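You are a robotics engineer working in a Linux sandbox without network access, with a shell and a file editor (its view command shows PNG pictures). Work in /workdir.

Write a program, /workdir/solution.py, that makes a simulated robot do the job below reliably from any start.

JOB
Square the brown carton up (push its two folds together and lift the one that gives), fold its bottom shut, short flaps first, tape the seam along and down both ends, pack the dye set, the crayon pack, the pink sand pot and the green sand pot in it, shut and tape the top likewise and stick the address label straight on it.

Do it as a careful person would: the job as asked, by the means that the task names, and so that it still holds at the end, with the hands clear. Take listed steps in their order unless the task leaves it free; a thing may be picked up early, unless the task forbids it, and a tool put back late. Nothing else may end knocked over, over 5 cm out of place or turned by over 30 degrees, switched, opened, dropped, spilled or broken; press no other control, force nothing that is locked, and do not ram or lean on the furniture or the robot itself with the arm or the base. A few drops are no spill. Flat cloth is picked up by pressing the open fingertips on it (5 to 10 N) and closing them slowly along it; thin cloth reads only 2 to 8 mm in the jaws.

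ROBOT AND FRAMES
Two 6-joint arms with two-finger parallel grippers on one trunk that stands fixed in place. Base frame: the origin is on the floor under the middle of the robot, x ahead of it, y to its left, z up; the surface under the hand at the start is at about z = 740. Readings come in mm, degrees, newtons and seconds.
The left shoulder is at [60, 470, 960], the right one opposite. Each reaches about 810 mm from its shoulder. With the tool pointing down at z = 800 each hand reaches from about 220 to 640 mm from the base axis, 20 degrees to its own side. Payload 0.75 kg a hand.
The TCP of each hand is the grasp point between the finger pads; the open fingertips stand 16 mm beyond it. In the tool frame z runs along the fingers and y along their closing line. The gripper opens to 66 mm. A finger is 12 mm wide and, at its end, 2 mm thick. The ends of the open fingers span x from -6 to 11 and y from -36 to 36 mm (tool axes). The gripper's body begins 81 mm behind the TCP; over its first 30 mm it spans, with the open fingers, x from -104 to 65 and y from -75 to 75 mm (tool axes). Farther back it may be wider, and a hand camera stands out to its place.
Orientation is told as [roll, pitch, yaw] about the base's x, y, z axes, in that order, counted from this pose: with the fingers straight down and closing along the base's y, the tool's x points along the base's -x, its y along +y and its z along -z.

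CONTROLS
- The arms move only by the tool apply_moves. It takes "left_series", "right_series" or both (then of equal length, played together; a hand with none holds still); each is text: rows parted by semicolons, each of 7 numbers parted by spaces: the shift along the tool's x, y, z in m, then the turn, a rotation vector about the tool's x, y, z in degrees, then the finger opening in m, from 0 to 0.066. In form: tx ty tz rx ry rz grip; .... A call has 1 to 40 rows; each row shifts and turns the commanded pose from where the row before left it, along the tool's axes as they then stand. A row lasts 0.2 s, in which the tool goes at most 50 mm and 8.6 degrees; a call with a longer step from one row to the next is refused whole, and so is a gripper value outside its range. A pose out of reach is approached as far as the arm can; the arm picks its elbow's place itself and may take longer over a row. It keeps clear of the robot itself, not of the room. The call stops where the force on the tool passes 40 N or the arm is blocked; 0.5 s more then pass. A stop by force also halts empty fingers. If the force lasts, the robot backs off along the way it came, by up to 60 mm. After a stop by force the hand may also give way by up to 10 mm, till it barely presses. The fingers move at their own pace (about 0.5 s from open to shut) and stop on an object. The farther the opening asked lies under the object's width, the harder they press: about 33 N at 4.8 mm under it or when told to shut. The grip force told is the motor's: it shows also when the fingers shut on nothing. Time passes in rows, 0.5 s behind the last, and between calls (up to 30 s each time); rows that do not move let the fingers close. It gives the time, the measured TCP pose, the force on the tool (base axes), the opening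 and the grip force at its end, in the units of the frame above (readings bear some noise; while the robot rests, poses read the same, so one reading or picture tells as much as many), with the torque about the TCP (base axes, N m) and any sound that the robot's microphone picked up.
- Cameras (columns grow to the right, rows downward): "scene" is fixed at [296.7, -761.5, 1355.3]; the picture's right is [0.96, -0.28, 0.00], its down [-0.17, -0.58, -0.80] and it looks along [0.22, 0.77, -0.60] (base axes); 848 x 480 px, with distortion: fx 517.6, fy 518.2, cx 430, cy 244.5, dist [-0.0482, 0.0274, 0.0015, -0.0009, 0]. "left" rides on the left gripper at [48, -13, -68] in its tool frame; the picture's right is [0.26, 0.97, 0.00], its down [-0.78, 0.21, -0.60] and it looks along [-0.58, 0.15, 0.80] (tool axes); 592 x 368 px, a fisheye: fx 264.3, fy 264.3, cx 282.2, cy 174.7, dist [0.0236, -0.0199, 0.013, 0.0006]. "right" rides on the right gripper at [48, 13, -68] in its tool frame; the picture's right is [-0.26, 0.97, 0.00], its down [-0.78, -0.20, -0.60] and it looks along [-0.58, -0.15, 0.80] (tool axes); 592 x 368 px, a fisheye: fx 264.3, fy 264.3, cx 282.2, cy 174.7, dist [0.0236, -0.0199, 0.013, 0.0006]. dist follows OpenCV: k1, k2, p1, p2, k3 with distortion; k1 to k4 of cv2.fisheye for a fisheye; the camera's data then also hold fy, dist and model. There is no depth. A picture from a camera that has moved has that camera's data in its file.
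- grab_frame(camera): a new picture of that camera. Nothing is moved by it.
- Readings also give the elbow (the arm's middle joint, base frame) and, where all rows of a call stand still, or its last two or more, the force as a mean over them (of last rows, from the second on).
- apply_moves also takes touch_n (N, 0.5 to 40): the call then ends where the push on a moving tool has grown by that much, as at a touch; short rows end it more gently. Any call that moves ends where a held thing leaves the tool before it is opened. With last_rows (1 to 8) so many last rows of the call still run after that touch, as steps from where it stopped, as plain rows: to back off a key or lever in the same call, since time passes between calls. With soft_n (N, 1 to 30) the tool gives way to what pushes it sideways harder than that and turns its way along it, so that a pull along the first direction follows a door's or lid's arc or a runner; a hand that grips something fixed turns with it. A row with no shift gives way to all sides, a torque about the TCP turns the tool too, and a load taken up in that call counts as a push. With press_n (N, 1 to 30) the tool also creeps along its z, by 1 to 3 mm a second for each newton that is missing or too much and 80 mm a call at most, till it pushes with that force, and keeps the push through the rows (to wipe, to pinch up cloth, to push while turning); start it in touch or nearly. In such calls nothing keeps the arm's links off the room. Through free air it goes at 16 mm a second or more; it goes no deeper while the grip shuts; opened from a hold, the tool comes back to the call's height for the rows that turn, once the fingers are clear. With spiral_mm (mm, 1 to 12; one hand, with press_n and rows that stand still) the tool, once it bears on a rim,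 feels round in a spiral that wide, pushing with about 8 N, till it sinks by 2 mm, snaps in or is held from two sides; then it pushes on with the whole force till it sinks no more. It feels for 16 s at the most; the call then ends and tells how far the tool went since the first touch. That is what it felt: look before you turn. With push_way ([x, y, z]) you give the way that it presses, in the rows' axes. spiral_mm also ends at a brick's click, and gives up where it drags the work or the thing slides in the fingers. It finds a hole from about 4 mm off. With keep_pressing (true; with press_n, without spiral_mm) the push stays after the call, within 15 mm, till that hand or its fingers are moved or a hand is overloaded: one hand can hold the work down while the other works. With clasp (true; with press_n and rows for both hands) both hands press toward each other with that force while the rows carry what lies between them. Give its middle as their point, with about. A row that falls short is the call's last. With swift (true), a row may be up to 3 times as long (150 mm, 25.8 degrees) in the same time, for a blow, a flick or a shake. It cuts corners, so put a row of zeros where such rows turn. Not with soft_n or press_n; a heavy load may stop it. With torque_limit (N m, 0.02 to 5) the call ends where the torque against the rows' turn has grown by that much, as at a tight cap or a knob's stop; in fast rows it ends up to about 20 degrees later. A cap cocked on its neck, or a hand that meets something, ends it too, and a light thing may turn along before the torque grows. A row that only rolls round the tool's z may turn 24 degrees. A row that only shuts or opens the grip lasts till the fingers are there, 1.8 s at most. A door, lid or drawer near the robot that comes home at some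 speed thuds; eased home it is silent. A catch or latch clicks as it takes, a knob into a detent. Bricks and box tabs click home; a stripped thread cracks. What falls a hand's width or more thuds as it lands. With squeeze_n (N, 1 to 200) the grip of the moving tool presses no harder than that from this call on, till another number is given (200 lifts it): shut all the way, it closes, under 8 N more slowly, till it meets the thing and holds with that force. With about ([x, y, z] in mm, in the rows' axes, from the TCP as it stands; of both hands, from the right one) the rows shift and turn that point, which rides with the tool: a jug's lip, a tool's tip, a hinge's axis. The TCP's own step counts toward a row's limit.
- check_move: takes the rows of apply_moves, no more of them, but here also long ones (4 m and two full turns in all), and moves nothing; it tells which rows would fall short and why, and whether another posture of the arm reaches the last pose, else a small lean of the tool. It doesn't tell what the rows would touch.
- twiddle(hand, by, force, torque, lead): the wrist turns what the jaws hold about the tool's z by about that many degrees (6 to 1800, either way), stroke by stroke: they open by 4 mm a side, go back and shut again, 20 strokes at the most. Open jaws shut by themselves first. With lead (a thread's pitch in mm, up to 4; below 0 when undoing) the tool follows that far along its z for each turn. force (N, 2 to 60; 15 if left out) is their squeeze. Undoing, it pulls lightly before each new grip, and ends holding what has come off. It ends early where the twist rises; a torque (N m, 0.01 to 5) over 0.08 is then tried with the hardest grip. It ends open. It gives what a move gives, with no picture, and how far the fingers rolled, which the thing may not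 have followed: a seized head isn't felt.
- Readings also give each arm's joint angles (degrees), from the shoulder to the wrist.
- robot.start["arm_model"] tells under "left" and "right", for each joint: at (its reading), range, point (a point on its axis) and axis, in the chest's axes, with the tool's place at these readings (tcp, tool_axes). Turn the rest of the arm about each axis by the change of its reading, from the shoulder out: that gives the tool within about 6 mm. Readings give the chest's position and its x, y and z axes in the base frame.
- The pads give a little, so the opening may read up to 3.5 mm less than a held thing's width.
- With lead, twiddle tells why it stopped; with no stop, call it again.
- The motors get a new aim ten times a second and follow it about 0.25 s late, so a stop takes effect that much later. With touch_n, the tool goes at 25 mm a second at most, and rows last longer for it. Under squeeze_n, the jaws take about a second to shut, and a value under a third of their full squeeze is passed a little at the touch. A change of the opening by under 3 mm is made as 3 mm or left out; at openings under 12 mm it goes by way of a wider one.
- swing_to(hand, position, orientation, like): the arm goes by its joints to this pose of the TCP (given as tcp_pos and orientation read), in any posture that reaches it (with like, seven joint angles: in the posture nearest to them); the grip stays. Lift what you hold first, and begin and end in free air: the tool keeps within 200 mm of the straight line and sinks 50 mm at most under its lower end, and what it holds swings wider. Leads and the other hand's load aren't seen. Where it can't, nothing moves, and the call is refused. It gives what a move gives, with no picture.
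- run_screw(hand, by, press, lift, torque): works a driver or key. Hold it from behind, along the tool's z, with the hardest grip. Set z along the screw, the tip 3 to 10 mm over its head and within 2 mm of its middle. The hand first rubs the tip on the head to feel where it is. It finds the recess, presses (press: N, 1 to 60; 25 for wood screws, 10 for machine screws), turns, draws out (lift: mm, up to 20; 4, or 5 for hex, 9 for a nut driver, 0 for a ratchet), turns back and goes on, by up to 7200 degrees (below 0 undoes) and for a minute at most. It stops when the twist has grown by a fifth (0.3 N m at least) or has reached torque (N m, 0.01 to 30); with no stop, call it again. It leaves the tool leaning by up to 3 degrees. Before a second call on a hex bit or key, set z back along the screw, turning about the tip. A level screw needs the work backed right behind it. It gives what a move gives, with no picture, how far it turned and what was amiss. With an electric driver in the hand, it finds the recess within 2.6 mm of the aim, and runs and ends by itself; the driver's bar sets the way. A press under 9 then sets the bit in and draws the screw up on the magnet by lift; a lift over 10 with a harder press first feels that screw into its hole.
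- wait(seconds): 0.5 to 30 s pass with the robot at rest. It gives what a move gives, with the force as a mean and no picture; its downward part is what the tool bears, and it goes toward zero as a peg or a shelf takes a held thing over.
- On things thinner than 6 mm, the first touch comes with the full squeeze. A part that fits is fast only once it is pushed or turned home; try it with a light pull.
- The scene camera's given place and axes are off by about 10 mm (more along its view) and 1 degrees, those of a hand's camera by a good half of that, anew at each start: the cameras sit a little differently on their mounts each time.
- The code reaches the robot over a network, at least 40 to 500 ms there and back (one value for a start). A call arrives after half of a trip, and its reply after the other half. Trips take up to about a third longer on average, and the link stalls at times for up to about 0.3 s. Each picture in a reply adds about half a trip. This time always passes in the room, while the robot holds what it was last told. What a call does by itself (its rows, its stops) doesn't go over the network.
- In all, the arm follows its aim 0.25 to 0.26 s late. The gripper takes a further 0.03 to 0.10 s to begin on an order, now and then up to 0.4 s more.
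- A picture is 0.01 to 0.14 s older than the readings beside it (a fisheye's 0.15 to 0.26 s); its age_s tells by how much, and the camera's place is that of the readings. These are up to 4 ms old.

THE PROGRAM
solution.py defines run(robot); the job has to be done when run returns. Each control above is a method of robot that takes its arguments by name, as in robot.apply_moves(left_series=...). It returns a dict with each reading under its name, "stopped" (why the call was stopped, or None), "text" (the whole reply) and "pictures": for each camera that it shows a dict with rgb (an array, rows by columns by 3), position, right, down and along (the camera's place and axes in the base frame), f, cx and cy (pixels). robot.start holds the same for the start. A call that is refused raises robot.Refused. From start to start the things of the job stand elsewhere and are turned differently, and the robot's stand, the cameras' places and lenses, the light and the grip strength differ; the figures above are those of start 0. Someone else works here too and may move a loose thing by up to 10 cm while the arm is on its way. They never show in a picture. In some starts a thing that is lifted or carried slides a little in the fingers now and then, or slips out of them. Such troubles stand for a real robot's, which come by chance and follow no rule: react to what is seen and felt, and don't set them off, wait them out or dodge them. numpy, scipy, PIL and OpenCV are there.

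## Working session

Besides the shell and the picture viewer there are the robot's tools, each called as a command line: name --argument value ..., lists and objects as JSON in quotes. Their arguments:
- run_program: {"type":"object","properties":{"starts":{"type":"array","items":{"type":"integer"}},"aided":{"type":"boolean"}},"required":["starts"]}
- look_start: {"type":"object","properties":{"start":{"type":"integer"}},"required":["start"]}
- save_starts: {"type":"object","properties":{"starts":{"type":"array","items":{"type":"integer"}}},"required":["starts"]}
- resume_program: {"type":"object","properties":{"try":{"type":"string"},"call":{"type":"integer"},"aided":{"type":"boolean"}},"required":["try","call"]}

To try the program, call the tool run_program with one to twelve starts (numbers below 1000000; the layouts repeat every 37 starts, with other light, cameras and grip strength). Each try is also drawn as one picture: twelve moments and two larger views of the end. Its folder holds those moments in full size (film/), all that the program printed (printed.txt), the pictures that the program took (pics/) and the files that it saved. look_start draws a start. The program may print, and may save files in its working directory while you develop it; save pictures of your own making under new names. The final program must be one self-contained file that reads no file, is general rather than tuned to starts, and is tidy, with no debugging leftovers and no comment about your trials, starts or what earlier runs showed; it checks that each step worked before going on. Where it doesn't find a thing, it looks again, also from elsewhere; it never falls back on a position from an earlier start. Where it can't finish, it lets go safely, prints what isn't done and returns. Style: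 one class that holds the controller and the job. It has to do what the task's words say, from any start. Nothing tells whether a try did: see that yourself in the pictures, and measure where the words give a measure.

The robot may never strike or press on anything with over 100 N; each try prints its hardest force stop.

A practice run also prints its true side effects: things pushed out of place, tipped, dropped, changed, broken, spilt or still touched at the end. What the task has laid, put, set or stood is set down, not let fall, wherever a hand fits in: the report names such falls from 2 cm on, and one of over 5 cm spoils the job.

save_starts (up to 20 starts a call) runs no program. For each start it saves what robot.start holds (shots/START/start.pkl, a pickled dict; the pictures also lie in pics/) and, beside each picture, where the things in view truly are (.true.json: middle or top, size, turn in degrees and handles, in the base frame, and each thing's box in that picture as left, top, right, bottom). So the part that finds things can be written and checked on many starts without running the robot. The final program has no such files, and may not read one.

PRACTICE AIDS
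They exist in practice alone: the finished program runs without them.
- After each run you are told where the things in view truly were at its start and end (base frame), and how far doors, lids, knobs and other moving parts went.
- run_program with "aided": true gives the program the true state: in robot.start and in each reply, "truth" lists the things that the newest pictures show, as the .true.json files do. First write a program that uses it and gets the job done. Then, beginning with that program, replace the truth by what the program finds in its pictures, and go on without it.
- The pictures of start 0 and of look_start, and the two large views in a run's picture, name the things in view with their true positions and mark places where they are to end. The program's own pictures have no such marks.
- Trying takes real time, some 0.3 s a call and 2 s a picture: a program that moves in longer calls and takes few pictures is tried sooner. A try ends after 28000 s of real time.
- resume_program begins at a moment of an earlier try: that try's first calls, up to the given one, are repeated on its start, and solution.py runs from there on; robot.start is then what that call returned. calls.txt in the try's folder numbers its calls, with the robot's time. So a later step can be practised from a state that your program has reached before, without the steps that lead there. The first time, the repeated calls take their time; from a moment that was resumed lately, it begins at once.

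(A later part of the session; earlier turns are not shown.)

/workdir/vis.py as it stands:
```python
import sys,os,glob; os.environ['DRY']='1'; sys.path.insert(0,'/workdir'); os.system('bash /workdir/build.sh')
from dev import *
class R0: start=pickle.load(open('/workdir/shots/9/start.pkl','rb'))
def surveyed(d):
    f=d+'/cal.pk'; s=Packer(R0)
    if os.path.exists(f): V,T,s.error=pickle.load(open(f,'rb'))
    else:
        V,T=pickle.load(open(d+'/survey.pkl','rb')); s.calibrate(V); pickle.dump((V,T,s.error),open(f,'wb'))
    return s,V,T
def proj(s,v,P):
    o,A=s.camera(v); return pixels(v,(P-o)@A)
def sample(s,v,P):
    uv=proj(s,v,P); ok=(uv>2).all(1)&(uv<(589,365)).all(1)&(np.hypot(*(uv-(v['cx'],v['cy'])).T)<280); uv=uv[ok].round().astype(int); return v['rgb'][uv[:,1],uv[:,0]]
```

```bash
cd /workdir && cat src/g_carton.py
```

```text
    # ------------------------------------------------------------------ the carton

    def set_carton(self, middle, yaw):
        self.middle, self.yaw = vec(*middle[:2], 0), yaw
        self.a, self.f = heading(yaw), heading(yaw + 90)

    def spot(self, u, v, z):
        return self.middle + u * self.a + v * self.f + z * Z

    def away(self, hand):
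        return self.a if hand == "left" else -self.a

    def drag(self, flat, place):
        """Slides the flat carton toward a place under the fingertips, those of both hands if they reach it."""
        def on(hand, t, lift, push=0):
            swing, k = by * (t - .5), 1 if hand == "right" else -1
            p = flat["p"] + t * (place["p"] - flat["p"]) + k * spread * heading(swing - 90) + (10 + lift) * Z
            return goal(p, lean(heading(swing + 55 * k), 20), 66, -push * Z)

        hands, by = HANDS, np.clip(place["yaw"] - flat["yaw"], -45, 45)
        spread = 97 / max(abs(cos(flat["yaw"] + by / 2)), .65)
        if not all(self.reaches("left", g["p"], g["R"]) for g in (on("left", t, 0) for t in (0, .5, 1))):
            hands, spread = HANDS[1:], 0
        self.fly(*[on(h, 0, 60) if h in hands else self.rest(h) for h in HANDS], over=900)
        self.move(**{h: [on(h, 0, 12), on(h, 0, 0, 3), on(h, 0, 0, 7)] for h in hands}, step=8, hold=1)
        self.move(**{h: [on(h, t, 0, 7) for t in (.25, .5, .75, 1)] for h in hands}, step=10, spin=3, hold=2)
        self.move(**{h: [on(h, 1, 15), on(h, 1, 80)] for h in hands}, step=15)
        self.set_carton(place["p"] - 75 * heading(flat["yaw"] + by), flat["yaw"] + by)

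    def square_up(self):
        """Pushes the folds together, lifts the right one and holds the walls up till their creases have set, unless it slips."""
        a, near, far = self.a, self.spot(-110, 0, TABLE), self.spot(260, 0, TABLE)
        self.fly(goal(near - 10 * a + 55 * Z, lean(a, 30), 66), goal(far + 12 * a + 55 * Z, lean(-a, 42), 66), over=880)
        for _ in range(3):
            self.move(goal(near - 8 * a + 16 * Z), goal(far + 10 * a + 18 * Z), step=12)
            self.settle(*HANDS, tolerance=2.5)
            self.move(goal(near - 7 * a + Z), goal(far + 9 * a + 2 * Z), step=4)
            heights = vec(*(self.pose(h)[0][2] for h in HANDS))
            on_top = heights > TABLE + vec(9, 11)
            if not any(on_top):
                break
            near, far = near - 7 * on_top[0] * a, far + 7 * on_top[1] * a
        near[2], far[2] = heights
        self.check(not any(on_top), "the fingers aren't on the table beside the folds")
        self.state["right"]["way"] = np.zeros(6)
        self.move([goal(near - 4 * a, push=-10 * Z), goal(push=8 * a - 10 * Z), goal(push=14 * a - 10 * Z)],
                  [goal(far, push=-2 * Z), goal(push=-10 * a - 2 * Z), goal(push=-20 * a - 2 * Z)], step=4)

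        def fold(angle, **more):
            return goal(far + 150 * ((cos(angle) - 1) * a + sin(angle) * Z) - 3 * a - 7 * Z, **more)

        self.go("right", fold(12, push=-20 * a), step=4)
        if self.lack("right") < 22:
            self.move([goal(push=12 * a - 10 * Z), goal(push=8 * a - 8 * Z)], [fold(20, push=-13 * a), fold(30, push=-8 * a)], step=8)
            self.move(goal(push=6 * a - 3 * Z), [fold(40, push=-6 * a - 2 * Z), fold(50, push=-5 * a - 2 * Z)], step=10)
        if self.lack("right") < 15:
            self.go("left", goal(near + 2 * a + 11 * Z, lean(a, 52), push=4 * a), spin=4)
            self.move(goal(near - 6 * a + 11 * Z), [fold(t) for t in np.linspace(58, 95, 5)], step=12)
            self.call("wait", seconds=10)
            self.go("right", *[fold(t, push=O) for t in np.linspace(87, 30, 6)], goal(fold(30)["p"] + 30 * a), step=15)
        self.move([goal(near - 20 * a + 40 * Z, push=O), goal(near - 50 * a + 200 * Z, lean(a, 30))],
                  [goal(push=O), goal(fold(30)["p"] + 50 * a + 150 * Z)])

    def stand_up(self, slant, middle, yaw):
        """Takes the open carton by its back bottom flap and stands it, bottom up, with its back wall where that will stay."""
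        a, f, height = self.a, self.f, 5 + 150 * sin(slant)
        edge = self.spot(150 * cos(slant) - 50, -124, TABLE + height)

        def pitched(deg, swing=0):
            return turn(swing * Z) @ frame(cos(deg) * f - sin(deg) * Z, a) @ turn(-26 * Y)

        first = next((deg for deg in (35, 42) if self.reaches("right", edge, pitched(deg))), 49)
        self.fly(right=goal(edge + 7 * f + 80 * Z, pitched(first), 66), over=edge[2] + 110)
        self.go("right", goal(edge + 7 * f + 14 * Z), goal(edge + 28 * f), step=14)
        start = edge + 34 * f + (first - 9) * Z
        self.go("right", goal(start, grip=0), step=8, hold=2)
        self.check(1 < self.opening("right") < 8, "the flap of the open carton isn't in the fingers")
        swing = yaw - self.yaw
        self.set_carton(middle, yaw)
        end, path = self.spot(-50, WIDE - 2, 0), []
        for t in np.linspace(.13, 1, 6):
            tip = 90 * t ** .7
            p = start + (end - start) * t
            p[2] = TABLE + 222 * sin(tip) + (start[2] - TABLE) * cos(tip) + 4
            path.append(goal(p, pitched(first + (90 - first) * t, swing * t)))
        self.go("right", *path, goal(end + 972 * Z), step=15, spin=4, hold=2)
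        self.go("right", goal(grip=66), hold=2)
        self.go("right", goal(self.spot(10, WIDE - 2, 1018), lean(-self.a, 38)))

    def pinch(self, hand, u, v, rim, tilt, grip=50):
        """Holds a standing long flap, leaning to the hand's own side."""
        p = self.spot(u, v * (WIDE - 2), rim + 45)
        for R in (turn(roll * self.a) @ lean(self.away(hand), tilt + more) for roll in (0, 10, 20) for more in (0, 5, 10, 15)):
            above = p - 60 * R[:, 2] / -R[2, 2]
            if self.reaches(hand, p, R) and self.reaches(hand, above, R):
                break
        self.fly(**{hand: goal(above, R, grip)}, over=rim + 105)
        self.go(hand, goal(p), step=20)
        self.go(hand, goal(grip=0), hold=1)
        self.check(1 < self.opening(hand) < 8, "a long flap isn't in the fingers")

    def unpinch(self, hand):
        self.go(hand, goal(grip=40, push=O), hold=1)
        ahead = self.state[hand]["R"][:, 2]
        self.go(hand, goal(self.want(hand) + 55 * ahead / ahead[2]))

    def carry(self, middle, yaw):
        """Slides the carton, which the right hand holds by a flap, to another place."""
        swing = turn((yaw - self.yaw) * Z)
        self.go("right", goal(middle + swing @ (self.want("right") - self.middle), swing @ self.state["right"]["R"]), step=10, spin=3)
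        self.set_carton(middle, yaw)

    def on_flap(self, end, rim, angle, along=44, off=5, push=0, v=30):
        """A waypoint off the outside of the short flap at the left (-1) or right end, folded by an angle."""
        outside = cos(angle) * end * self.a + sin(angle) * Z
        p = self.spot(end * (110 - along * sin(angle)), v, rim - 7 + along * cos(angle))
        return goal(p + off * outside, push=-push * outside)

    def strain(self):
        """By how much the hands lack their places relative to each other."""
        return size(self.pose("left")[0] - self.want("left") - self.pose("right")[0] + self.want("right"))

    def lock_square(self, shift):
        """Carries the slanting walls against two fingers, which square them, and folds the first flap between the long ones."""
        def on(*numbers):
            return self.on_flap(-1, rim, *numbers, v=17)

        rim, a, angles = RIM["bottom"], heading(SEAM), (0, 20, 40, 60, 80, 102)
        self.pinch("right", 20, 1, rim, 30, 32)
        self.carry(self.station + shift * a, SEAM)
        self.set_carton(self.station, SEAM)
        self.fly(goal(on(0, 105, 36)["p"], lean(a, 50), 36), over=rim + 105)
        self.go("left", on(0, 60, 30), step=20)
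        self.move(on(0, 60, 10, 2), goal(self.want("right") - shift * a, push=-3 * a), step=8)
        for push in (4, 6, 8):
            self.move([on(t, 60 - t / 9, 3, push * (1 - t / 200)) for t in angles], [goal(push=-push * cos(t / 1.5) * a) for t in angles], step=7)
            self.call("wait", seconds=4)
            folded = self.pose("left")[0][2] - self.want("left")[2] < 17
            self.move([on(55, 54, 12), on(10, 110) if folded else on(0, 62, 15)], goal(push=O), step=20)
            if folded:
                return
        raise RuntimeError("the walls don't come square")

    def fold_short(self, hand, rim):
        """Folds the short flap on the hand's side well past level and holds it there till its crease has set."""
        end = -1 if hand == "left" else 1
        R = lean(self.f, 10)
        self.fly(**{hand: goal(self.on_flap(end, rim, 0, 105, 36)["p"], R, 0)}, over=rim + 105)
        self.go(hand, self.on_flap(end, rim, 0, 58, 36), step=20)
        self.go(hand, *[self.on_flap(end, rim, t, max(44, 58 - t / 7), push=t / 30) for t in (0, 25, 55, 85, 115, 140, 158)], step=8)
        self.call("wait", seconds=9)
        self.check(self.lack(hand) < 24, "a short flap doesn't fold")
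        self.go(hand, self.on_flap(end, rim, 130), self.on_flap(end, rim, 100), self.on_flap(end, rim, 60, 50, 15),
                self.on_flap(end, rim, 20, 110), step=20)

    def fold_long(self, rim):
        """Folds both long flaps, each against the other hand's hold, and leaves the left hand pressing across the seam."""
        def sweep(*stations):
            self.move([goal(push=-18 * Z - .8 * n * f) for _, _, n in stations],
                      [goal(front + d * f + z * Z, push=n * f - max(5 - n, 0) * Z) for d, z, n in stations], step=8)

        a, f = self.a, self.f
        back, front, held = self.spot(-80, 77, rim - 2), self.spot(-12, -77, rim - 2), not self.creased
        if held:
            self.pinch("right", -15, -1, rim, 38)
            self.go("right", goal(push=2 * f - 6 * Z))
        self.fly(goal(back + 35 * f + 105 * Z, lean(a, 48), 0), over=rim + 105)
        self.go("left", goal(back + 32 * f + 55 * Z), step=20)
        self.go("left", *[goal(back - d * f + z * Z, push=-n * f - (5 - n) * Z)
                          for d, z, n in ((0, 54, 3), (22, 50, 5), (38, 36, 3), (45, 18, 1), (46, 3, 0))], step=8)
        self.check(self.wait_for(lambda: self.lack("left") < 20, 9), "the back flap doesn't fold")
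        self.creased = True
        self.go("left", goal(back - 40 * f + 2 * Z, lean(a, 24)), goal(push=-18 * Z))
        if held:
            self.unpinch("right")
        else:
            self.fly(right=goal(front - 35 * f + 98 * Z, lean(-a, 43)), over=rim + 105)
        self.go("right", goal(front - 35 * f + 98 * Z, grip=0), goal(front - 30 * f + 58 * Z), step=20)
        sweep((0, 58, 3), (25, 55, 5), (42, 44, 4))
        for push in (7, 10):
            if self.strain() > 16:
                sweep((44, 46, push), (46, 40, push))
                self.call("wait", seconds=2)
        sweep((53, 26, 2), (51, 3, 0))
        self.go("right", goal(push=-10 * Z))
        self.call("wait", seconds=6)
        self.check(self.lack("right") < 20 and self.strain() < 26, "the front flap doesn't fold")
        self.go("right", goal(self.want("right") + 60 * Z, push=O), goal(self.spot(60, -150, rim + 150)))
        self.go("left", goal(self.want("left") + 65 * Z, push=O), step=15)

    def hold_shut(self, rim):
        """Presses both long flaps down with the left hand's open fingers, one on each side of the seam."""
        p = self.spot(-80, 0, rim)
        self.fly(goal(p + 68 * Z, lean(self.a, 24), 66), over=rim + 60)
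        self.settle("left")
        self.go("left", goal(p + 2 * Z, push=-8 * Z), goal(push=-16 * Z), step=10)
        self.check(abs(self.pose("left")[0][2] - rim) < 12, "the long flaps aren't down")

    def fold_shorts(self, rim):
        self.pinch("left", -70, 1, rim, 45)
        if self.opening("right") < 8:
            self.unpinch("right")
        self.fold_short("right", rim)
        self.pinch("right", 62, 1, rim, 38)
        self.unpinch("left")
        self.fold_short("left", rim)
        self.unpinch("right")

    def shut(self, side):
        """Folds one side of the carton shut, short flaps first."""
        form = ("standing", 88) if side == "bottom" else ("open", 0)
        self.persist(lambda: self.fold_shorts(RIM[side]), 3, lambda: self.find_carton(*form))
        self.creased = False
        self.persist(lambda: self.fold_long(RIM[side]), 3, lambda: self.find_carton(*form))
```

```bash
cd /workdir && cat src/h_tape.py
```

```text
    # ------------------------------------------------------------------ the tape

    def over_gun(self, gun, lift=140, back=75, tilt=5, grip=66):
        along = heading(gun["yaw"])
        return goal(gun["p"] - (42 + back) * along - 17 * np.cross(Z, along) + (8 + lift) * Z, lean(along, tilt), grip)

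    def slide_gun(self, gun):
        """Slides the fallen tape gun by its handle to its place, turns it and tips it toward its plate, as far as one grip allows."""
        roll, pitch, _ = gun["lie"]
        yaw = self.gun_home["yaw"] + pitch * roll / 90
        tip, edge = (80, 61) if roll == 180 else (-.6 * roll, -.3 * roll)

        def route(count, aside, u, tilt, side):
            handle = turn(gun["yaw"] * Z) @ lain(vec(u, -17, 0), *gun["lie"])
            handle[2], R = max(handle[2] - 21, 8), lean(heading(gun["yaw"]), tilt, side)
            place = self.gun_home["p"] + aside * np.sign(tip) * heading(yaw + 90)
            path = [goal(gun["p"] + handle + lift * Z, R, 60) for lift in (80, 0)]
            for shift, swing in ((.2, 0), (.4, 0), (.6, .05), (.8, .2), (1, .4), (1, .6), (1, .8), (1, 1)):
                T = turn(swing * wrap(yaw - gun["yaw"]) * Z)
                path.append(goal(gun["p"] + shift * (place - gun["p"]) + T @ handle + 4 * Z, T @ R, 0))
            pivot, upright = place - edge * heading(yaw + 90), path[-1]
            for T in [turn(t * tip * heading(yaw)) for t in (.3, .6, 1) if tip]:
                path.append(goal(pivot + T @ (upright["p"] - pivot), T @ upright["R"], 0))
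            last = path[:count][-1]
            return path[:count] + [goal(last["p"] - 60 * last["R"][:, 2] + 10 * Z, last["R"], 66)]

        def worth(how):
            path, (_, aside, u, tilt, _) = route(*how), how
            ease = self.ease("right", obstacles, *path)
            return ease + 12 * len(path) * (ease > -8) - abs(tilt - 10) / 10 - (aside + u) / 10

        obstacles = self.others() + [self.outline(0, 950, 8)]
        how = max(product((4, 6, 7, 8, 10, 13), (70, 140), (-118, -72), (28, 10, -8, -25, -40), (1, -1)), key=worth)
        self.check(worth(how) > -20, "the hand doesn't get at the fallen tape gun")
        above, down, *path, away = route(*how)
        self.fly(right=above, over=max(above["p"][2], 1000))
        self.go("right", down, step=18)
        self.ease_off("right")
        self.go("right", goal(grip=0), hold=1)
        self.check(self.holds("right"), "the fallen tape gun isn't in the fingers")
        self.go("right", *path, step=12, spin=4, hold=1)
        self.go("right", goal(grip=66), hold=3)
        self.go("right", away, step=15)

    def recover_gun(self):
        """Unless the tape gun is known to lie handily on its plate, searches for it and lays it so."""
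        for _ in range(9):
            gun = self.things.get("tape gun") or self.search("right", "tape gun")
            home = self.gun_home or gun
            if gun["lie"] == FLAT and size(gun["p"] - home["p"]) < 150 and abs(wrap(gun["yaw"] - home["yaw"])) < 42:
                return
            del self.things["tape gun"]
            if not self.attempt(lambda: self.slide_gun(gun)):
                self.let_go()
        raise RuntimeError("the tape gun can't be picked up again")

    def find_gun(self):
        for _ in range(5):
            self.recover_gun()
            if self.hover("right", "tape gun", self.over_gun, 900):
                return self.things["tape gun"]
        raise RuntimeError("the tape gun doesn't keep its place")

    def take_gun(self):
        """Takes the tape gun by its handle and lifts it a little, so that the butt comes to rest against the hand."""
        gun = self.find_gun()
        self.gun_home, above = self.gun_home or gun, self.over_gun(gun, 70, 0, 28, 46)
        del self.things["tape gun"]
        self.fly(right=above, bend=1 if self.solve("right", above["p"], above["R"], bend=-1) is None else -1)
        self.go("right", self.over_gun(gun, 0, 0, 28, 46), step=18)
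        self.ease_off("right")
        self.go("right", goal(grip=0), hold=1)
        self.check_gun()
        self.lever["right"] = GUN_AXES @ ROLLER
        self.go("right", goal(self.want("right") + 30 * Z, push=3 * Z), goal(self.want("right") + 65 * Z, lean(heading(gun["yaw"]), 37)), step=12)
        self.check_gun()

    def check_gun(self):
        self.check(18 < self.opening("right") < 24.5, "the tape gun doesn't sit in the fingers")

    def sight_gun(self):
        """Measures with the left hand's camera where the roller sits in the right hand's grip."""
        self.check_gun()
        p, R = self.pose("right")
        roller, share, _ = self.fit([self.look("left")], "tape", lambda *roller: [
            p + (part + roller) @ (R @ GUN_AXES).T for part in TAPE], ROLLER, (0, 2, 2))
        self.check(share > .3 and all(abs(roller - ROLLER) < (1, 16, 32)), "the tape gun has slid in the fingers")
        self.lever["right"] = GUN_AXES @ roller

    def put_gun(self):
        """Carries the tape gun back the way it came and lays it where it belongs, drawing it backward in case it droops."""
        G = turn(self.gun_home["yaw"] * Z)
        R, back = G @ GUN_AXES.T, -G[:, 0]
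        p = self.gun_home["p"] + G @ vec(-42, -17, 11)
        if "right" in self.unsure:
            self.take_aim("right")
        while self.trail:
            self.fly(right=self.trail.pop(), bend=-1, step=25, spin=5)
            self.check(self.holds("right"), "the tape gun has slipped out")
        self.fly(right=goal(p + 70 * Z - 20 * back, R, push=3 * Z), bend=0, step=25, spin=5)
        self.go("right", goal(p + 40 * Z - 8 * back), step=15)
        self.set_down("right", p)
        self.check(self.holds("right"), "the tape gun has slipped out")
        self.things["tape gun"] = self.gun_home

    def leave_gun(self):
        """Puts the tape gun down if the hand still has it, and takes the hand up."""
        for _ in range(2):
            if self.holds("right") and self.attempt(self.put_gun):
                break
        self.go("right", goal(grip=46, push=O), hold=1)
        self.lever["right"], self.trail = O, []
        self.fly(right=self.raised("right", self.state["right"], 900), bend=0)

    def restore_gun(self):
        """Sees to it that the tape gun lies as it lay."""
        for _ in range(4):
            gun = self.find_gun()
            if size(gun["p"] - self.gun_home["p"]) < 25 and abs(wrap(gun["yaw"] - self.gun_home["yaw"])) < 15:
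                return
            self.persist(self.take_gun, 3)
            self.leave_gun()
        raise RuntimeError("the tape gun isn't back in its place")

    def gun_at(self, u, z, pitch, push=O, v=0):
        """A waypoint with the roller's axis over the seam's line and the gun pitched down from a."""
        along, side = cos(pitch) * self.a - sin(pitch) * Z, np.cross(self.a, Z)
        R = np.column_stack([along, np.cross(side, along), side]) @ GUN_AXES.T
        return goal(self.spot(u, v, z) - R @ self.lever["right"], R, push=push + 2 * Z)

    def dab(self, u, z, pitch, way):
        """Presses the roller on harder and harder till the tape is heard to take. Gives how far in it was aimed."""
        self.heard = ""
        for depth in range(0, 28, 3):
            self.go("right", self.gun_at(u + depth * way @ self.a, z + depth * way[2], pitch, min(depth, 4) * way), step=4)
            if "rip" in self.heard:
                break
        self.check("rip" in self.heard, "the tape doesn't take")
        return depth

    def top_pitch(self, u, rim):
        """The gun's pitch on the top: clear of the left hand, but with the wrist well bent."""
        for pitch in range(104 if u > 50 else 116, 90, -2):
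            q = self.solve("right", *map(self.gun_at(u, rim + 12, pitch).get, "pR"), bend=1)
            if q is not None and q[4] > 24 and -110 < q[3] < 0:
                break
        return pitch

    def tape_half(self, rim):
        """Tapes the right end wall and the seam from there past its middle, while the left hand holds the carton."""
        at, pitch = self.gun_at, self.top_pitch(99, rim)
        flat = turn((self.yaw + 180) * Z) @ GUN_AXES.T
        for pose in (goal(self.spot(200, 15, TABLE + 100) - flat @ self.lever["right"], flat, push=3 * Z), at(195, rim + 52, 153)):
            self.fly(right=pose, bend=-1, step=25, spin=5, hold=2)
            self.trail.append(pose)
            self.check_gun()
        self.sight_gun()
        self.move(goal(push=3 * self.a - 16 * Z), [at(170, rim - 26, 158), at(141, rim - 30, 158)], step=14)
        self.check_gun()
        self.settle("right")
        self.dab(131, rim - 30, 158, -self.a)
        self.move(goal(push=-16 * Z), [at(150, rim - 25, 158), at(152, rim + 30, 150)], step=12)
        self.fly(right=at(130, rim + 42, pitch), spin=5)
        self.check_gun()
        self.go("right", at(99, rim + 36, pitch), at(99, rim + 22, pitch), step=8)
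        self.settle("right")
        height = rim + 14 - self.dab(99, rim + 14, pitch, -Z)
        for u in (68, 40, 12, -18):
            self.heard, pitch = "", self.top_pitch(u, rim)
            self.go("right", at(u, height, pitch, -4 * Z, 3), step=6)
            for _ in range(3):
                if "rip" not in self.heard:
                    height -= 2
                    self.go("right", *[at(u + back, height, pitch, -4 * Z, 3) for back in (35, 0)], step=6)
            self.check("rip" in self.heard, "the tape doesn't run")
        self.heard = ""
        self.go("right", at(-16, rim + 45, pitch), step=10)
        self.fly(right=at(-6, rim + 52, 154), bend=-1, spin=5)
        self.fly(right=at(205, rim + 70, 154), bend=-1, spin=5, hold=2)
        self.check("snap" in self.heard, "the tape isn't cut")

    def spin_carton(self, rim, by):
        """Turns the carton clockwise (or a little back), in strokes with two opposite corners between the open fingers, and onto its station."""
        def both(yaw, side, off, z, push=0, shift=O):
            corner = LONG * heading(yaw) + side * WIDE * heading(yaw + 90)
            out = heading(yaw + side * 45)
            return [goal(self.middle + shift + k * (corner + (off - 25) * out) + z * Z, turn(18 * out) @ lean(-k * out, 13), 66, -push * k * out)
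                    for k in (-1, 1)]

        end, path = self.yaw - by, []
        while not path or self.yaw > end + .5:
            top, side = max((wrap(self.yaw + 35 * k + 120, 180) - 120, k) for k in (-1, 1))
            first, shift = top - 35 * side, self.station - self.middle
            last = first - min(self.yaw - end, top + 141)
            if not path:
                self.fly(*both(first, side, 25, rim + 35), over=rim + 35)
            path = [both(yaw - 35 * side, side, 30, rim + 35) for yaw in (-100, -70, -45) if path and yaw < top]
            path += [both(first, side, 20, rim + 25), both(first, side, 18, rim - 28), both(first, side, 0, rim - 28, 4)]
            path += [both(first + t * (last - first), side, 0, rim - 28, 4, min(2 * t, 1) * shift) for t in np.arange(1, 7) / 6]
            path += [both(last, side, 18, rim - 28, 0, shift), both(last, side, 22, rim + 30, 0, shift)]
            self.move(*zip(*path), step=14, spin=4)
            self.set_carton(self.station, self.yaw + last - first)
        self.set_carton(self.middle, wrap(self.yaw + 90, 180) - 90)

    def lay_strip(self, side):
        """Sets the carton right on its station, holds it shut and tapes its right half."""
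        rim = RIM[side]
        self.find_carton(side, 15)
        if abs(self.yaw - SEAM) > 7 or size(self.middle - self.station) > 20:
            self.spin_carton(rim, self.yaw - SEAM)
            self.find_carton(side, 15)
        self.hold_shut(rim)
        self.take_gun()
        self.tape_half(rim)
        self.leave_gun()
        self.go("left", goal(self.want("left") + 60 * Z, push=O), step=15)

    def tape(self, side):
        """Tapes the seam and both ends in two overlapping strips."""
        for second in (False, True):
            if second:
                self.find_carton(side)
                self.spin_carton(RIM[side], self.yaw - SEAM + 180)
            self.persist(lambda: self.lay_strip(side), 8, self.recover_gun)
            self.recover_gun()
```

```bash
cd /workdir && cat src/i_pack.py
```

```text
    # ------------------------------------------------------------------ the goods

    def turn_over(self, middle):
        """Clasps the carton by its end walls, rolls it over in the air and sets it on its taped bottom at middle."""
        start, end = 850, RIM["bottom"] + TABLE - 850

        def both(off, z, tilt, roll, push=0):
            ways = self.a, -self.a
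            return [goal(self.middle - (LONG + off) * w + z * Z,
                         turn(tilt * np.cross(Z, w)) @ turn((roll - 15) * self.a) @ frame(w, Z), 66, push * w) for w in ways]

        self.fly(*both(45, 900, 35, 0), over=960)
        self.move(*both(15, start, 12, 0), step=15)
        self.settle(*HANDS, tolerance=2.5)
        self.move(*zip(both(2, start, 12, 0, 2), both(2, start, 12, 0, 9)), step=5, hold=1)
        self.move(*both(2, start + 30, 8, 0, 9), step=10, spin=3)
        self.set_carton(self.middle, SEAM)
        self.move(*both(2, 925, 0, 0, 9), step=10, spin=3)
        self.check(max(map(self.lack, HANDS)) < 20, "the carton isn't between the hands")
        self.move(*zip(*[both(2, 925, 0, roll, 9) for roll in range(30, 181, 30)]), spin=5)
        self.set_carton(middle, SEAM)
        self.move(*zip(both(2, 925, 0, 180, 9), both(2, end + 50, 4, 180, 9), both(2, end + 12, 10, 180, 9)), step=12, spin=3)
        self.move(*zip(both(2, end - 1, 12, 180, 9), both(2, end - 1, 12, 180, 3), both(18, end + 3, 15, 180)), step=5)
        self.move(*zip(both(25, end + 50, 24, 180), both(60, 930, 40, 180)))

    def others(self, *names):
        return [thing for name, thing in self.things.items() if name not in names]

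    def outline(self, u, height, margin):
        """The block that the carton takes up, shifted along its seam."""
        return block(self.spot(u, 0, TABLE), self.yaw, (2 * (LONG + margin), 2 * (WIDE + margin), height - TABLE))

    def grip_on(self, name, thing, grip, lift=0):
        """A waypoint with the open fingers round a thing's upper sides.

        The grip tells which way the hand leans from the thing's own, by how much, how far ahead of its middle, and how much aside.
        """
        angle, tilt, shift, roll = grip
        way, height = heading(thing["yaw"] + angle), max(thing["dims"][2] - (19 if "pot" in name else 17), 8.5)
        return goal(thing["p"] + shift * way + (height + lift) * Z, turn(roll * way) @ lean(way, tilt), 66)

    def best_grip(self, name, thing, obstacles, *choices):
        """The ease, the hand and the grip of the best way to take a thing, among the given tilts, shifts and rolls."""
        return max((self.ease(hand, obstacles, self.grip_on(name, thing, grip), self.grip_on(name, thing, grip, 65))
                    - (abs(grip[1] - 20) + 2 * abs(grip[2]) * (len(choices[1]) > 1) + 8 * abs(grip[3])) / 20 - 3 * (hand == "right"), hand, grip)
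                   for hand, grip in product(HANDS, product(range(0, 360, 20 if "pot" in name else 180), *choices)))

    def packing_grip(self, name, thing):
        gone = list(STOWED)[:list(STOWED).index(name) + 1]
        return self.best_grip(name, thing, self.others(*gone) + [self.open_carton], STOWED[name][4:5], STOWED[name][5:], (0,))

    def parking_grip(self, name, thing):
        more = [(0,), (0,)] if "pot" in name else [(-36, -20, 0, 20, 36), (-14, 0, 14)]
        return self.best_grip(name, thing, self.others(name), (8, 18, 28, 40), *more)

    def holds(self, hand):
        return self.opening(hand) > 15 and self.state[hand]["grip"] == 0

    def check_grip(self, hand, name, thing):
        """Looks whether a lifted thing sits in the fingers where it is meant to."""
        colour, _, lies = LOOKS[name]
        self.check(self.holds(hand), f"the {name} isn't in the fingers")
        way = np.cross(self.state[hand]["R"][:, 1], Z)
        (shift,), share, _ = self.fit([self.look(hand)], colour, lambda shift: [
            thing["p"] + shift * way + part @ turn(thing["yaw"] * Z).T for part in lies[FLAT]], (0,), (3,), 1)
        self.check(abs(shift) < 12 and share > .2, f"the {name} sits badly in the fingers")

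    def bring(self, hand, end, over):
        """Carries what a hand holds to a waypoint at which it stands."""
        self.check(self.holds(hand), "the thing isn't in the fingers")
        self.fly(**{hand: self.raised(hand, goal(end["p"], end["R"]), over)}, over=over, step=25)
        self.go(hand, goal(end["p"] + 30 * Z), step=20)
        self.check(self.holds(hand), "the thing isn't in the fingers")
        self.set_down(hand, end["p"])

    def transfer(self, name, hand, grip, end):
        """Takes a thing up and lets go of it at the waypoint end. Tells whether it got there; if not, finds it anew."""
        def pose(thing, lift=65, back=0):
            lying = {**thing, "yaw": yaw + ("pot" not in name) * wrap(thing["yaw"] - yaw, 180)}
            return self.grip_on(name, lying, grip - vec(0, 0, back, 0), lift)

        def carry():
            self.go(hand, pose(found), pose(found, 40), pose(found, 0), step=10)
            self.check(self.lack(hand) < 10, f"the fingers don't get round the {name}")
            self.ease_off(hand)
            self.go(hand, goal(grip=0), hold=1)
            self.go(hand, goal(pose(found, 60)["p"]), step=12, hold=2)
            self.check_grip(hand, name, {**found, "p": found["p"] + 60 * Z})
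            self.bring(hand, end, over)

        yaw, over = self.things[name]["yaw"], 943 if "carton" in self.things else 865
        behind = next((back for back in (55, 30) if "pot" not in name
                       and self.ease(hand, self.others(name), pose(self.things[name], 65, back)) > -3), 0)
        found = self.hover(hand, name, lambda thing: pose(thing, 65, behind), 950)
        if not found:
            return False
        there = self.attempt(carry)
        if not there and self.holds(hand):
            self.attempt(lambda: self.bring(hand, pose(found, 0), over))
        elif "carton" in self.things:
            there = gap(vec(self.want(hand) * (1, 1, 0) + TABLE * Z), [self.things["carton"]]) < -20 or there
        self.go(hand, goal(grip=62), hold=1)
        self.go(hand, self.raised(hand, self.state[hand], over), step=20)
        if not there:
            self.search(hand, name)
        return there

    def park(self, name, zones):
        """Moves a thing to a free place outside the zones, from which it can be packed. The right hand only passes it on to the left."""
        def handy(place):
            ease, taker, _ = (self.packing_grip if hand == "left" else self.parking_grip)(name, place)
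            return ease - 8 * (taker == "right" == hand)

        ease, hand, grip = self.parking_grip(name, self.things[name])
        self.check(ease > -20, f"no hand gets at the {name}")
        others, found, best = self.others(name), [], (-np.inf, 0, None)
        for x, y, swing in product(np.arange(max(self.edges[0] + 45, 255), 690, 20), np.arange(self.edges[1] - 42, -20, -20), (0, -40, 40)):
            place = block(vec(x, y, TABLE), bearing(vec(x, y, 0) - MIRROR[hand] * SHOULDER) + swing - grip[0], GOODS[name])
            points = corners(place, 3)
            room = min(gap(points, others) - 18, gap(points, zones if hand == "left" else zones[:1]) - 8,
                       self.edges[1] - points[:, 1].max(), points[:, 0].min() - self.edges[0])
            far = size((place["p"] - MIRROR["left"] * SHOULDER)[:2]) - (330 if "pot" in name else 460)
            if room > 0:
                found.append((min(room, 14) - abs(far) / 20 - abs(swing) / 20, len(found), place))
        for _, i, place in sorted(found)[::-1]:
            ease = self.ease(hand, others, self.grip_on(name, place, grip), self.grip_on(name, place, grip, 65))
            best = max(best, (min(ease, handy(place)) if ease > 0 else ease, i, place))
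            if best[0] > 8:
                break
        self.check(best[0] > 0, f"there is no room for the {name}")
        if self.transfer(name, hand, grip, self.grip_on(name, best[2], grip)):
            self.things[name] = best[2]

    def stowed(self, name):
        """The waypoint at which a thing is let go in the carton, clear of the short flaps' sweep."""
        u, v, base, way, tilt, shift = STOWED[name]
        place = block(self.spot(u, v, TABLE + base), self.yaw, GOODS[name])
        return {**self.grip_on(name, place, (90 * way, tilt, shift, 0)), "R": turn(-u / 4 * self.f) @ lean(way * self.f, tilt)}

    def find_open(self):
        self.find_carton("open")
        self.things["carton"] = self.open_carton = self.outline(0, RIM["open"], 5)

    def pack(self, name):
        """Puts a thing in its place in the carton, by way of a handier place if it needs one."""
        for _ in range(8):
            ease, hand, grip = self.packing_grip(name, self.things[name])
            if ease < -3:
                self.park(name, [self.open_carton])
            elif self.transfer(name, hand, grip, self.stowed(name)):
                del self.things[name]
                return
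            else:
                self.find_open()
        raise RuntimeError(f"the {name} isn't in the carton")

    def shove(self, hand, distance):
        """Pushes the packed carton along its seam, away from a hand, with its open fingers."""
        way = self.away(hand)
        p = self.spot(0, 0, 800) - (LONG + 5) * way
        self.fly(**{hand: goal(p - 25 * way + 125 * Z, lean(way, 28), 66)}, over=930)
        self.go(hand, goal(p - 20 * way), step=20)
        self.go(hand, goal(p), goal(p + distance * way, push=2 * way), step=8)
        self.go(hand, goal(p + (distance - 25) * way, push=O), goal(p + (distance - 30) * way + 130 * Z), step=20)
        self.set_carton(self.middle + distance * way, self.yaw)

    # ------------------------------------------------------------------ the label

    def edgewise(self, p, way, dip, side, slew, grip):
        """A waypoint with one finger over the other, on a plane that dips toward way, and slewed in that plane."""
        return goal(p, frame(cos(dip) * way - sin(dip) * Z, side * np.cross(Z, way)) @ turn(slew * Y), grip)

    def peel(self, label, dip, *hold):
        """The waypoints by which a finger scoops up the label's overhanging end till the other meets it, and peels it off."""
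        way = heading(label["yaw"] + 90)
        crease = label["p"] + 75 * Z - 19 * way
        ahead, up = cos(dip) * way - sin(dip) * Z, sin(dip) * way + cos(dip) * Z
        scoop = [(crease - 38 * (cos(t * dip) * way - sin(t * dip) * Z) + 21 * ahead + 17 * (1 - t) * up, 34 * (1 - t)) for t in (0, .5, 1)]
        first, last = scoop[0][0] - 3 * Z, scoop[2][0]
        path = [(first - 25 * way + 70 * Z, 34), (first - 25 * way, 34), (first, 34), *scoop[1:],
                (last - 20 * way + 20 * Z, 0), (last - 40 * way + 110 * Z, 0)]
        return [self.edgewise(p, way, dip, *hold, grip) for p, grip in path]

    def on_label(self, hand, back, up, hold=None, grip=0):
        """A waypoint over the label's place, back from the end that the hand lays first: its own, or that of the other hand."""
        way = self.away(hand)
        p = self.spot(0, -33, RIM["top"] + up) + (57 - back) * way
        return self.edgewise(p, way, 55, *hold, grip) if hold else goal(p, lean(-way, 42), 44)

    def label_ease(self, distance, hand, dip, *hold):
        """How well a hand peels the label off, once it has pushed the carton away by a distance, and lays it."""
        path = self.peel(self.things["label"], dip, *hold)
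        carton = self.outline(distance * self.away(hand) @ self.a, RIM["top"] + 3, 8)
        return min(self.ease(hand, self.others("label") + [carton], *path[:3], path[-1]) + dip / 10,
                   self.ease(hand, self.others(), *[self.on_label(hand, *at, hold) for at in ((38, 110), (84, 15), (170, 80))]) + 2,
                   self.ease(OTHER[hand], [], *[self.on_label(hand, *at) for at in ((19, 0), (104, 60))]) + 6,
                   8 * gap(corners(carton, 9), self.others()) + 64) - abs(hold[1]) / 8 - distance / 40 - 3 * (distance > 0)

    def take_label(self):
        """Peels the label off its feeder, with the carton pushed out of the way meanwhile if need be. Gives the hand and how it holds."""
        distance, hand, dip, *hold = how = max(product((0, 50, 100, 150), HANDS, (55, 48, 40, 32), (1, -1), range(-45, 46, 15)),
                                               key=lambda how: self.label_ease(*how))
        self.check(self.label_ease(*how) > -30, "no hand gets at the label")
        waiting = self.on_label(hand, 200, 150, hold)
        if distance:
            self.shove(hand, distance)
        self.check(any(self.hover(hand, "label", lambda label: self.peel(label, dip, *hold)[0], 960) for _ in range(2)),
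                   "the label isn't on its feeder")
        path = self.peel(self.things["label"], dip, *hold)
        self.go(hand, path[1], step=15)
        self.settle(hand)
        self.go(hand, path[2], step=5)
        self.go(hand, *path[3:5], step=3, hold=3)
        self.go(hand, *path[5:], step=8)
        if distance:
            self.fly(**{hand: waiting}, over=waiting["p"][2])
            self.shove(OTHER[hand], distance)
            self.find_carton("top", hands=[OTHER[hand]])
        return hand, hold

    def stick_label(self):
        """Lays the label along the front top flap, far end first; the other hand holds it down and presses it on."""
        def lay(back, up, grip=0):
            return self.on_label(hand, back, up, hold, grip)

        def press(back):
            self.go(other, goal(self.want(other) + 12 * Z, push=O), self.on_label(hand, back, 12), step=12)
            self.go(other, {**self.on_label(hand, back, 1), "push": -4 * Z}, goal(push=-9 * Z), step=4, hold=1)

        hand, hold = self.take_label()
        other = OTHER[hand]
        self.fly(**{hand: lay(38, 110), other: self.on_label(hand, -90, 80)}, over=RIM["top"] + 125)
        self.settle(hand)
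        self.go(hand, lay(38, 80), lay(58, 52), lay(76, 30), lay(84, 15), step=6)
        self.go(other, self.on_label(hand, 10, 15), step=15)
        self.settle(other)
        press(19)
        press(50)
        self.go(hand, lay(86, 15, 12), hold=2)
        self.go(hand, lay(102, 9, 12), lay(135, 12, 12), lay(170, 80, 12), step=5)
        for back in (70, 86, 104):
            press(back)
        self.go(other, goal(self.want(other) + 60 * Z, push=O), step=15)

    def label(self):
        """Sticks the label on and looks whether it sits straight; tries anew if it has stayed on its feeder."""
        def shape(u, v, yaw):
            return [self.spot(u, v, RIM["top"]) + box(-57, 57, -38, 38, 0, 1) @ turn((self.yaw + yaw) * Z).T]

        for _ in range(3):
            self.find_carton("top")
            if not self.attempt(self.stick_label):
                self.let_go()
            views = self.look_at(self.spot(0, 0, RIM["top"] - 40))
            (_, _, yaw), share, _ = self.fit(views, "white", shape, (0, -33, 0), (2, 2, 1))
            if share > .2:
                return self.check(abs(yaw) < 12, "the label isn't straight")
            self.check(self.locate(views, "label", 25), "the label is neither on the carton nor on its feeder")
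        raise RuntimeError("the label doesn't come off its feeder")
```

```bash
cd /workdir && cat runs/086_start13/log.txt | head -40 | cut -c1-200; ls runs/086_start13/pics | head -60; cat pm.py; cat off.py; cat t.py
```

```text
STEP 0 finding the things call 0 wall 0 cpu 0
   NOT SEEN pink sand pot -0.81
   NOT SEEN pink sand pot -0.87
   NOT SEEN pink sand pot -0.82
FAIL RuntimeError("the pink sand pot isn't to be seen") ['job:56', 'go_on:95', 'take_stock:84', 'take_stock:1512', 'search:728']
000_left.json
000_left.png
000_right.json
000_right.png
000_scene.json
000_scene.png
006_left.json
006_left.png
007_right.json
007_right.png
009_left.json
009_left.png
010_right.json
010_right.png
013_left.json
013_left.png
014_right.json
014_right.png
016_left.json
016_left.png
017_right.json
017_right.png
020_left.json
020_left.png
021_right.json
021_right.png
023_left.json
023_left.png
024_right.json
024_right.png
027_left.json
027_left.png
028_right.json
028_right.png
031_left.json
031_left.png
032_right.json
032_right.png
037_left.json
037_left.png
040_left.json
040_left.png
044_left.json
044_left.png
047_left.json
047_left.png
051_left.json
051_left.png
054_left.json
054_left.png
058_left.json
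058_left.png
059_scene.json
059_scene.png
"""pm.py dir cols scale [x0,y0,x1,y1] [glob]: montage of saved hand pictures"""
import sys,glob,pickle,cv2,numpy as np,os
sys.path.insert(0,'/workdir')
F=[f for d in sys.argv[1].split('+') for f in sorted(glob.glob('runs/'+d+'.pkl'))]; c=int(sys.argv[2]); sc=float(sys.argv[3]); I=[]
for f in F:
    im=pickle.load(open(f,'rb'))[0]['rgb'][...,::-1]
    if len(sys.argv)>4: x0,y0,x1,y1=map(int,sys.argv[4].split(',')); im=im[y0:y1,x0:x1]
    im=cv2.resize(im,None,fx=sc,fy=sc,interpolation=cv2.INTER_AREA); cv2.putText(im,f.split('start')[1][:-4],(3,12),0,.4,(0,255,255)); I.append(im)
I+=[I[0]*0]*(-len(I)%c); cv2.imwrite('v/a.png',np.vstack([np.hstack(I[k:k+c]) for k in range(0,len(I),c)]))
"""offline helpers: load a saved hand picture with the controller's state"""
import sys,glob; sys.path.insert(0,'/workdir')
from dev import *
def load(f):
    v,T,st,where,pose=pickle.load(open(f,'rb')); s=Packer.__new__(Packer); s.__dict__.update(st); s.T=T; s.where=where; s.rp=pose
    if hasattr(s,'yaw'): s.set_carton(s.middle,s.yaw)
    return s,v
def draw(s,v,im,parts,c=(0,255,255),k=1):
    o,A=s.camera(v)
    for P in parts:
        from scipy.spatial import ConvexHull
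        L=unit(P-o); F=frame(L.mean(0),A[:,0]); Q=L@F; H=ConvexHull(Q[:,:2]/np.maximum(Q[:,2:],.02)).vertices
        E=np.vstack([np.linspace(P[a],P[b],12) for a,b in zip(H,np.roll(H,-1))]); cv2.polylines(im,[np.int32(k*pixels(v,(E-o)@A))],True,c,1)
def gunpose(s):
    from scipy.optimize import least_squares
    t=s.T['red tape gun']; G=vec(*t['centre']); hd=vec(*t['handles'][0])-G; R0=s.rp[1]@GUN_AXES
    f=lambda x:(lambda R:np.r_[R@vec(-93.4,-17,0)-hd,np.degrees(np.arccos(np.clip(R[2,2],-1,1)))-t['tilt'],np.hypot(*R[:2,0])*wrap(bearing(R[:,0])-t['yaw'])])(turn(x)@R0)
    return G,turn(least_squares(f,np.zeros(3)+.01).x)@R0
def show(I,c):
    I=list(I); I+=[I[0]*0]*(-len(I)%c); cv2.imwrite('/workdir/v/a.png',np.vstack([np.hstack(I[k:k+c]) for k in range(0,len(I),c)]))
from off import *
import itertools
for d in sys.argv[1:]:
    F=[(f,)+load(f) for f in sorted(glob.glob(f'runs/{d}/*_right.pkl'))]
    edges=pickle.load(open(f'runs/{d}/lay.pkl','rb'))[1]
    G=[];last=-9
    for f,s,v in F:
        n=int(f.split('/')[-1].split('_')[0])
        if s.where.startswith('search') and 'tape gun' not in s.things:
            if n-last>5: G.append([])
            G[-1].append((f,s,v)); last=n
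    seen=None
    for g in G:
        s=g[0][1]; s.edges=edges; t=g[min(3,len(g)-1)][1].T['red tape gun']
        if seen==t['centre']: continue
        seen=t['centre']; fits=[]; f0=s.fit
        def fit(*a):
            r=Packer.fit(s,*a)
            if len(a)==5: fits.append('%d/%.2f'%(r[2]/100,r[1]))
            return r
        s.fit=fit; b=s.locate([x[2] for x in g[:4]],'tape gun')
        print(g[0][0][5:-10],t['centre'],t['yaw'],t['tilt'],'->',b and (b['p'][:2]-t['centre'][:2],wrap(b['yaw']-t['yaw']),b['lie']),*fits,flush=True)
```

```bash
cd /workdir && grep -h "GRIP " runs/086_start*/log.txt; grep -h LEVER runs/086_start*/log.txt | cut -c1-120
```

```text
   GRIP crayon pack [0.] 0.81
   GRIP dye set [0.] 0.57
   GRIP green sand pot [-2.2] 0.24
   GRIP pink sand pot [0.8] 0.15
   GRIP crayon pack [-0.8] 0.60
   GRIP dye set [3.8] 0.53
   GRIP pink sand pot [-1.5] 0.20
   GRIP green sand pot [-0.8] 0.27
   GRIP crayon pack [-2.2] 0.82
   GRIP green sand pot [0.8] 0.34
   GRIP pink sand pot [1.5] 0.29
   GRIP dye set [0.] 0.87
   GRIP crayon pack [2.2] 0.80
   GRIP dye set [1.5] 0.69
   GRIP pink sand pot [2.2] 0.21
   GRIP green sand pot [1.5] 0.32
   GRIP dye set [1.5] 0.75
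   GRIP crayon pack [-6.] 0.85
   GRIP pink sand pot [0.] 0.20
   GRIP green sand pot [3.8] 0.20
   GRIP green sand pot [0.] 0.29
   GRIP crayon pack [1.5] 0.78
   GRIP dye set [1.5] 0.31
   GRIP pink sand pot [0.8] 0.21
   GRIP green sand pot [0.8] 0.27
   GRIP crayon pack [-5.2] 0.83
   GRIP pink sand pot [0.] 0.05
   GRIP green sand pot [0.] 0.24
   GRIP dye set [-5.2] 0.68
   GRIP dye set [3.8] 0.71
   GRIP crayon pack [0.] 0.81
   GRIP dye set [3.] 0.78
   GRIP pink sand pot [-1.5] 0.20
   GRIP green sand pot [0.] 0.27
   GRIP dye set [1.5] 0.71
   GRIP green sand pot [3.] 0.21
   GRIP crayon pack [-3.8] 0.84
   GRIP dye set [-1.5] 0.69
   GRIP pink sand pot [0.8] 0.25
   GRIP crayon pack [3.8] 0.77
   GRIP dye set [-3.] 0.21
   GRIP pink sand pot [-0.8] 0.24
   GRIP green sand pot [-0.8] 0.30
   GRIP dye set [1.5] 0.82
   GRIP crayon pack [-0.8] 0.86
   GRIP pink sand pot [0.] 0.27
   GRIP green sand pot [1.5] 0.30
   GRIP crayon pack [0.] 0.83
   GRIP dye set [0.] 0.27
   GRIP pink sand pot [0.8] 0.28
   GRIP green sand pot [0.] 0.31
   GRIP crayon pack [-0.8] 0.85
   GRIP dye set [0.] 0.85
   GRIP crayon pack [-2.2] 0.75
   GRIP dye set [0.] 0.70
   GRIP pink sand pot [2.2] 0.30
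   GRIP green sand pot [-0.8] 0.27
   LEVER [180. -24.  22.] 0.50  roller 196,-11,50 RO 173,-28,27
   LEVER [180.  -22.5  36. ] 0.51  roller 202,-15,48 RO 173,-26,40
   LEVER [180. -22.  29.] 0.53  roller 202,-17,48 RO 174,-26,34
   LEVER [180. -23.  31.] 0.55  roller 197,-13,50 RO 173,-28,34
   LEVER [180.  -20.5  33. ] 0.51  roller 198,-19,49 RO 174,-28,39
   LEVER [180. -36.  25.] 0.53  roller 196,-6,49 RO 178,-31,18
   LEVER [180.  -25.5  23. ] 0.58  roller 194,-4,49 RO 180,-30,16
   LEVER [180. -33.  26.] 0.60  roller 192,-0,54 RO 180,-32,18
   LEVER [180. -35.  20.] 0.59  roller 195,3,54 RO 176,-31,14
   LEVER [180.  -34.5  27. ] 0.57  roller 194,-18,54 RO 182,-35,29
   LEVER [180.  -34.5  25. ] 0.57  roller 188,-14,54 RO 183,-37,27
   LEVER [180. -32.  48.] 0.56  roller 198,-30,55 RO 175,-34,56
   LEVER [180. -35.  15.] 0.62  roller 191,9,53 RO 181,-36,18
   LEVER [180. -29.  29.] 0.60  roller 205,-17,50 RO 175,-27,25
   LEVER [180.  -30.5  37. ] 0.58  roller 203,-19,49 RO 173,-26,32
   LEVER [180.  -27.5  15. ] 0.54  roller 200,7,46 RO 178,-27,11
   LEVER [180.  -32.   15.5] 0.54  roller 193,5,52 RO 183,-34,11
   LEVER [180.  -27.5  10.5] 0.57  roller 195,10,50 RO 181,-33,7
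   LEVER [180.  -32.   19.5] 0.60  roller 193,-1,51 RO 183,-33,17
   LEVER [180.  -33.5  24. ] 0.59  roller 190,-5,50 RO 184,-33,22
   LEVER [180.  -34.   21.5] 0.58  roller 189,-1,51 RO 183,-34,18
   LEVER [180. -33.  20.] 0.82  roller 206,86,59 RO 170,-35,-66
   LEVER [180.  -23.5  14. ] 0.62  roller 179,2,39 RO 202,-32,13
   LEVER [180. -33.  19.] 0.58  roller 190,-4,51 RO 186,-33,20
   LEVER [180. -30.  15.] 0.61  roller 191,7,47 RO 190,-32,15
   LEVER [180.  -33.5  26. ] 0.58  roller 191,-9,48 RO 186,-34,28
   LEVER [180. -37.  26.] 0.56  roller 193,-9,51 RO 181,-33,30
   LEVER [180. -35.  25.] 0.56  roller 193,-4,48 RO 184,-30,31
   LEVER [180.  -34.5  27. ] 0.59  roller 192,-2,50 RO 182,-33,30
   LEVER [180.  -34.   23.5] 0.60  roller 191,-3,49 RO 182,-33,28
```

```bash
cd /workdir && cat > m2.py <<'E'
"""m2.py cols scale files...: montage of png files"""
import sys,cv2,numpy as np,glob
c=int(sys.argv[1]); sc=float(sys.argv[2]); I=[]
for g in sys.argv[3:]:
  for f in sorted(glob.glob('runs/'+g+'.png')):
    im=cv2.resize(cv2.imread(f),(int(592*sc),int(368*sc)),interpolation=cv2.INTER_AREA); cv2.putText(im,f.split('start')[1][:-4].replace('/pics',''),(3,12),0,.4,(0,255,255)); I.append(im)
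I+=[I[0]*0]*(-len(I)%c); cv2.imwrite('v/a.png',np.vstack([np.hstack(I[k:k+c]) for k in range(0,len(I),c)]))
E
python3 m2.py 3 .75 '086_start13/pics/006_left' '086_start13/pics/013_left' '086_start13/pics/040_left' '086_start52/pics/006_left' '086_start52/pics/013_left' '086_start52/pics/040_left'; grep -l "RO 170,-35,-66" runs/086*/log.txt
```

```text
runs/086_start8/log.txt
```

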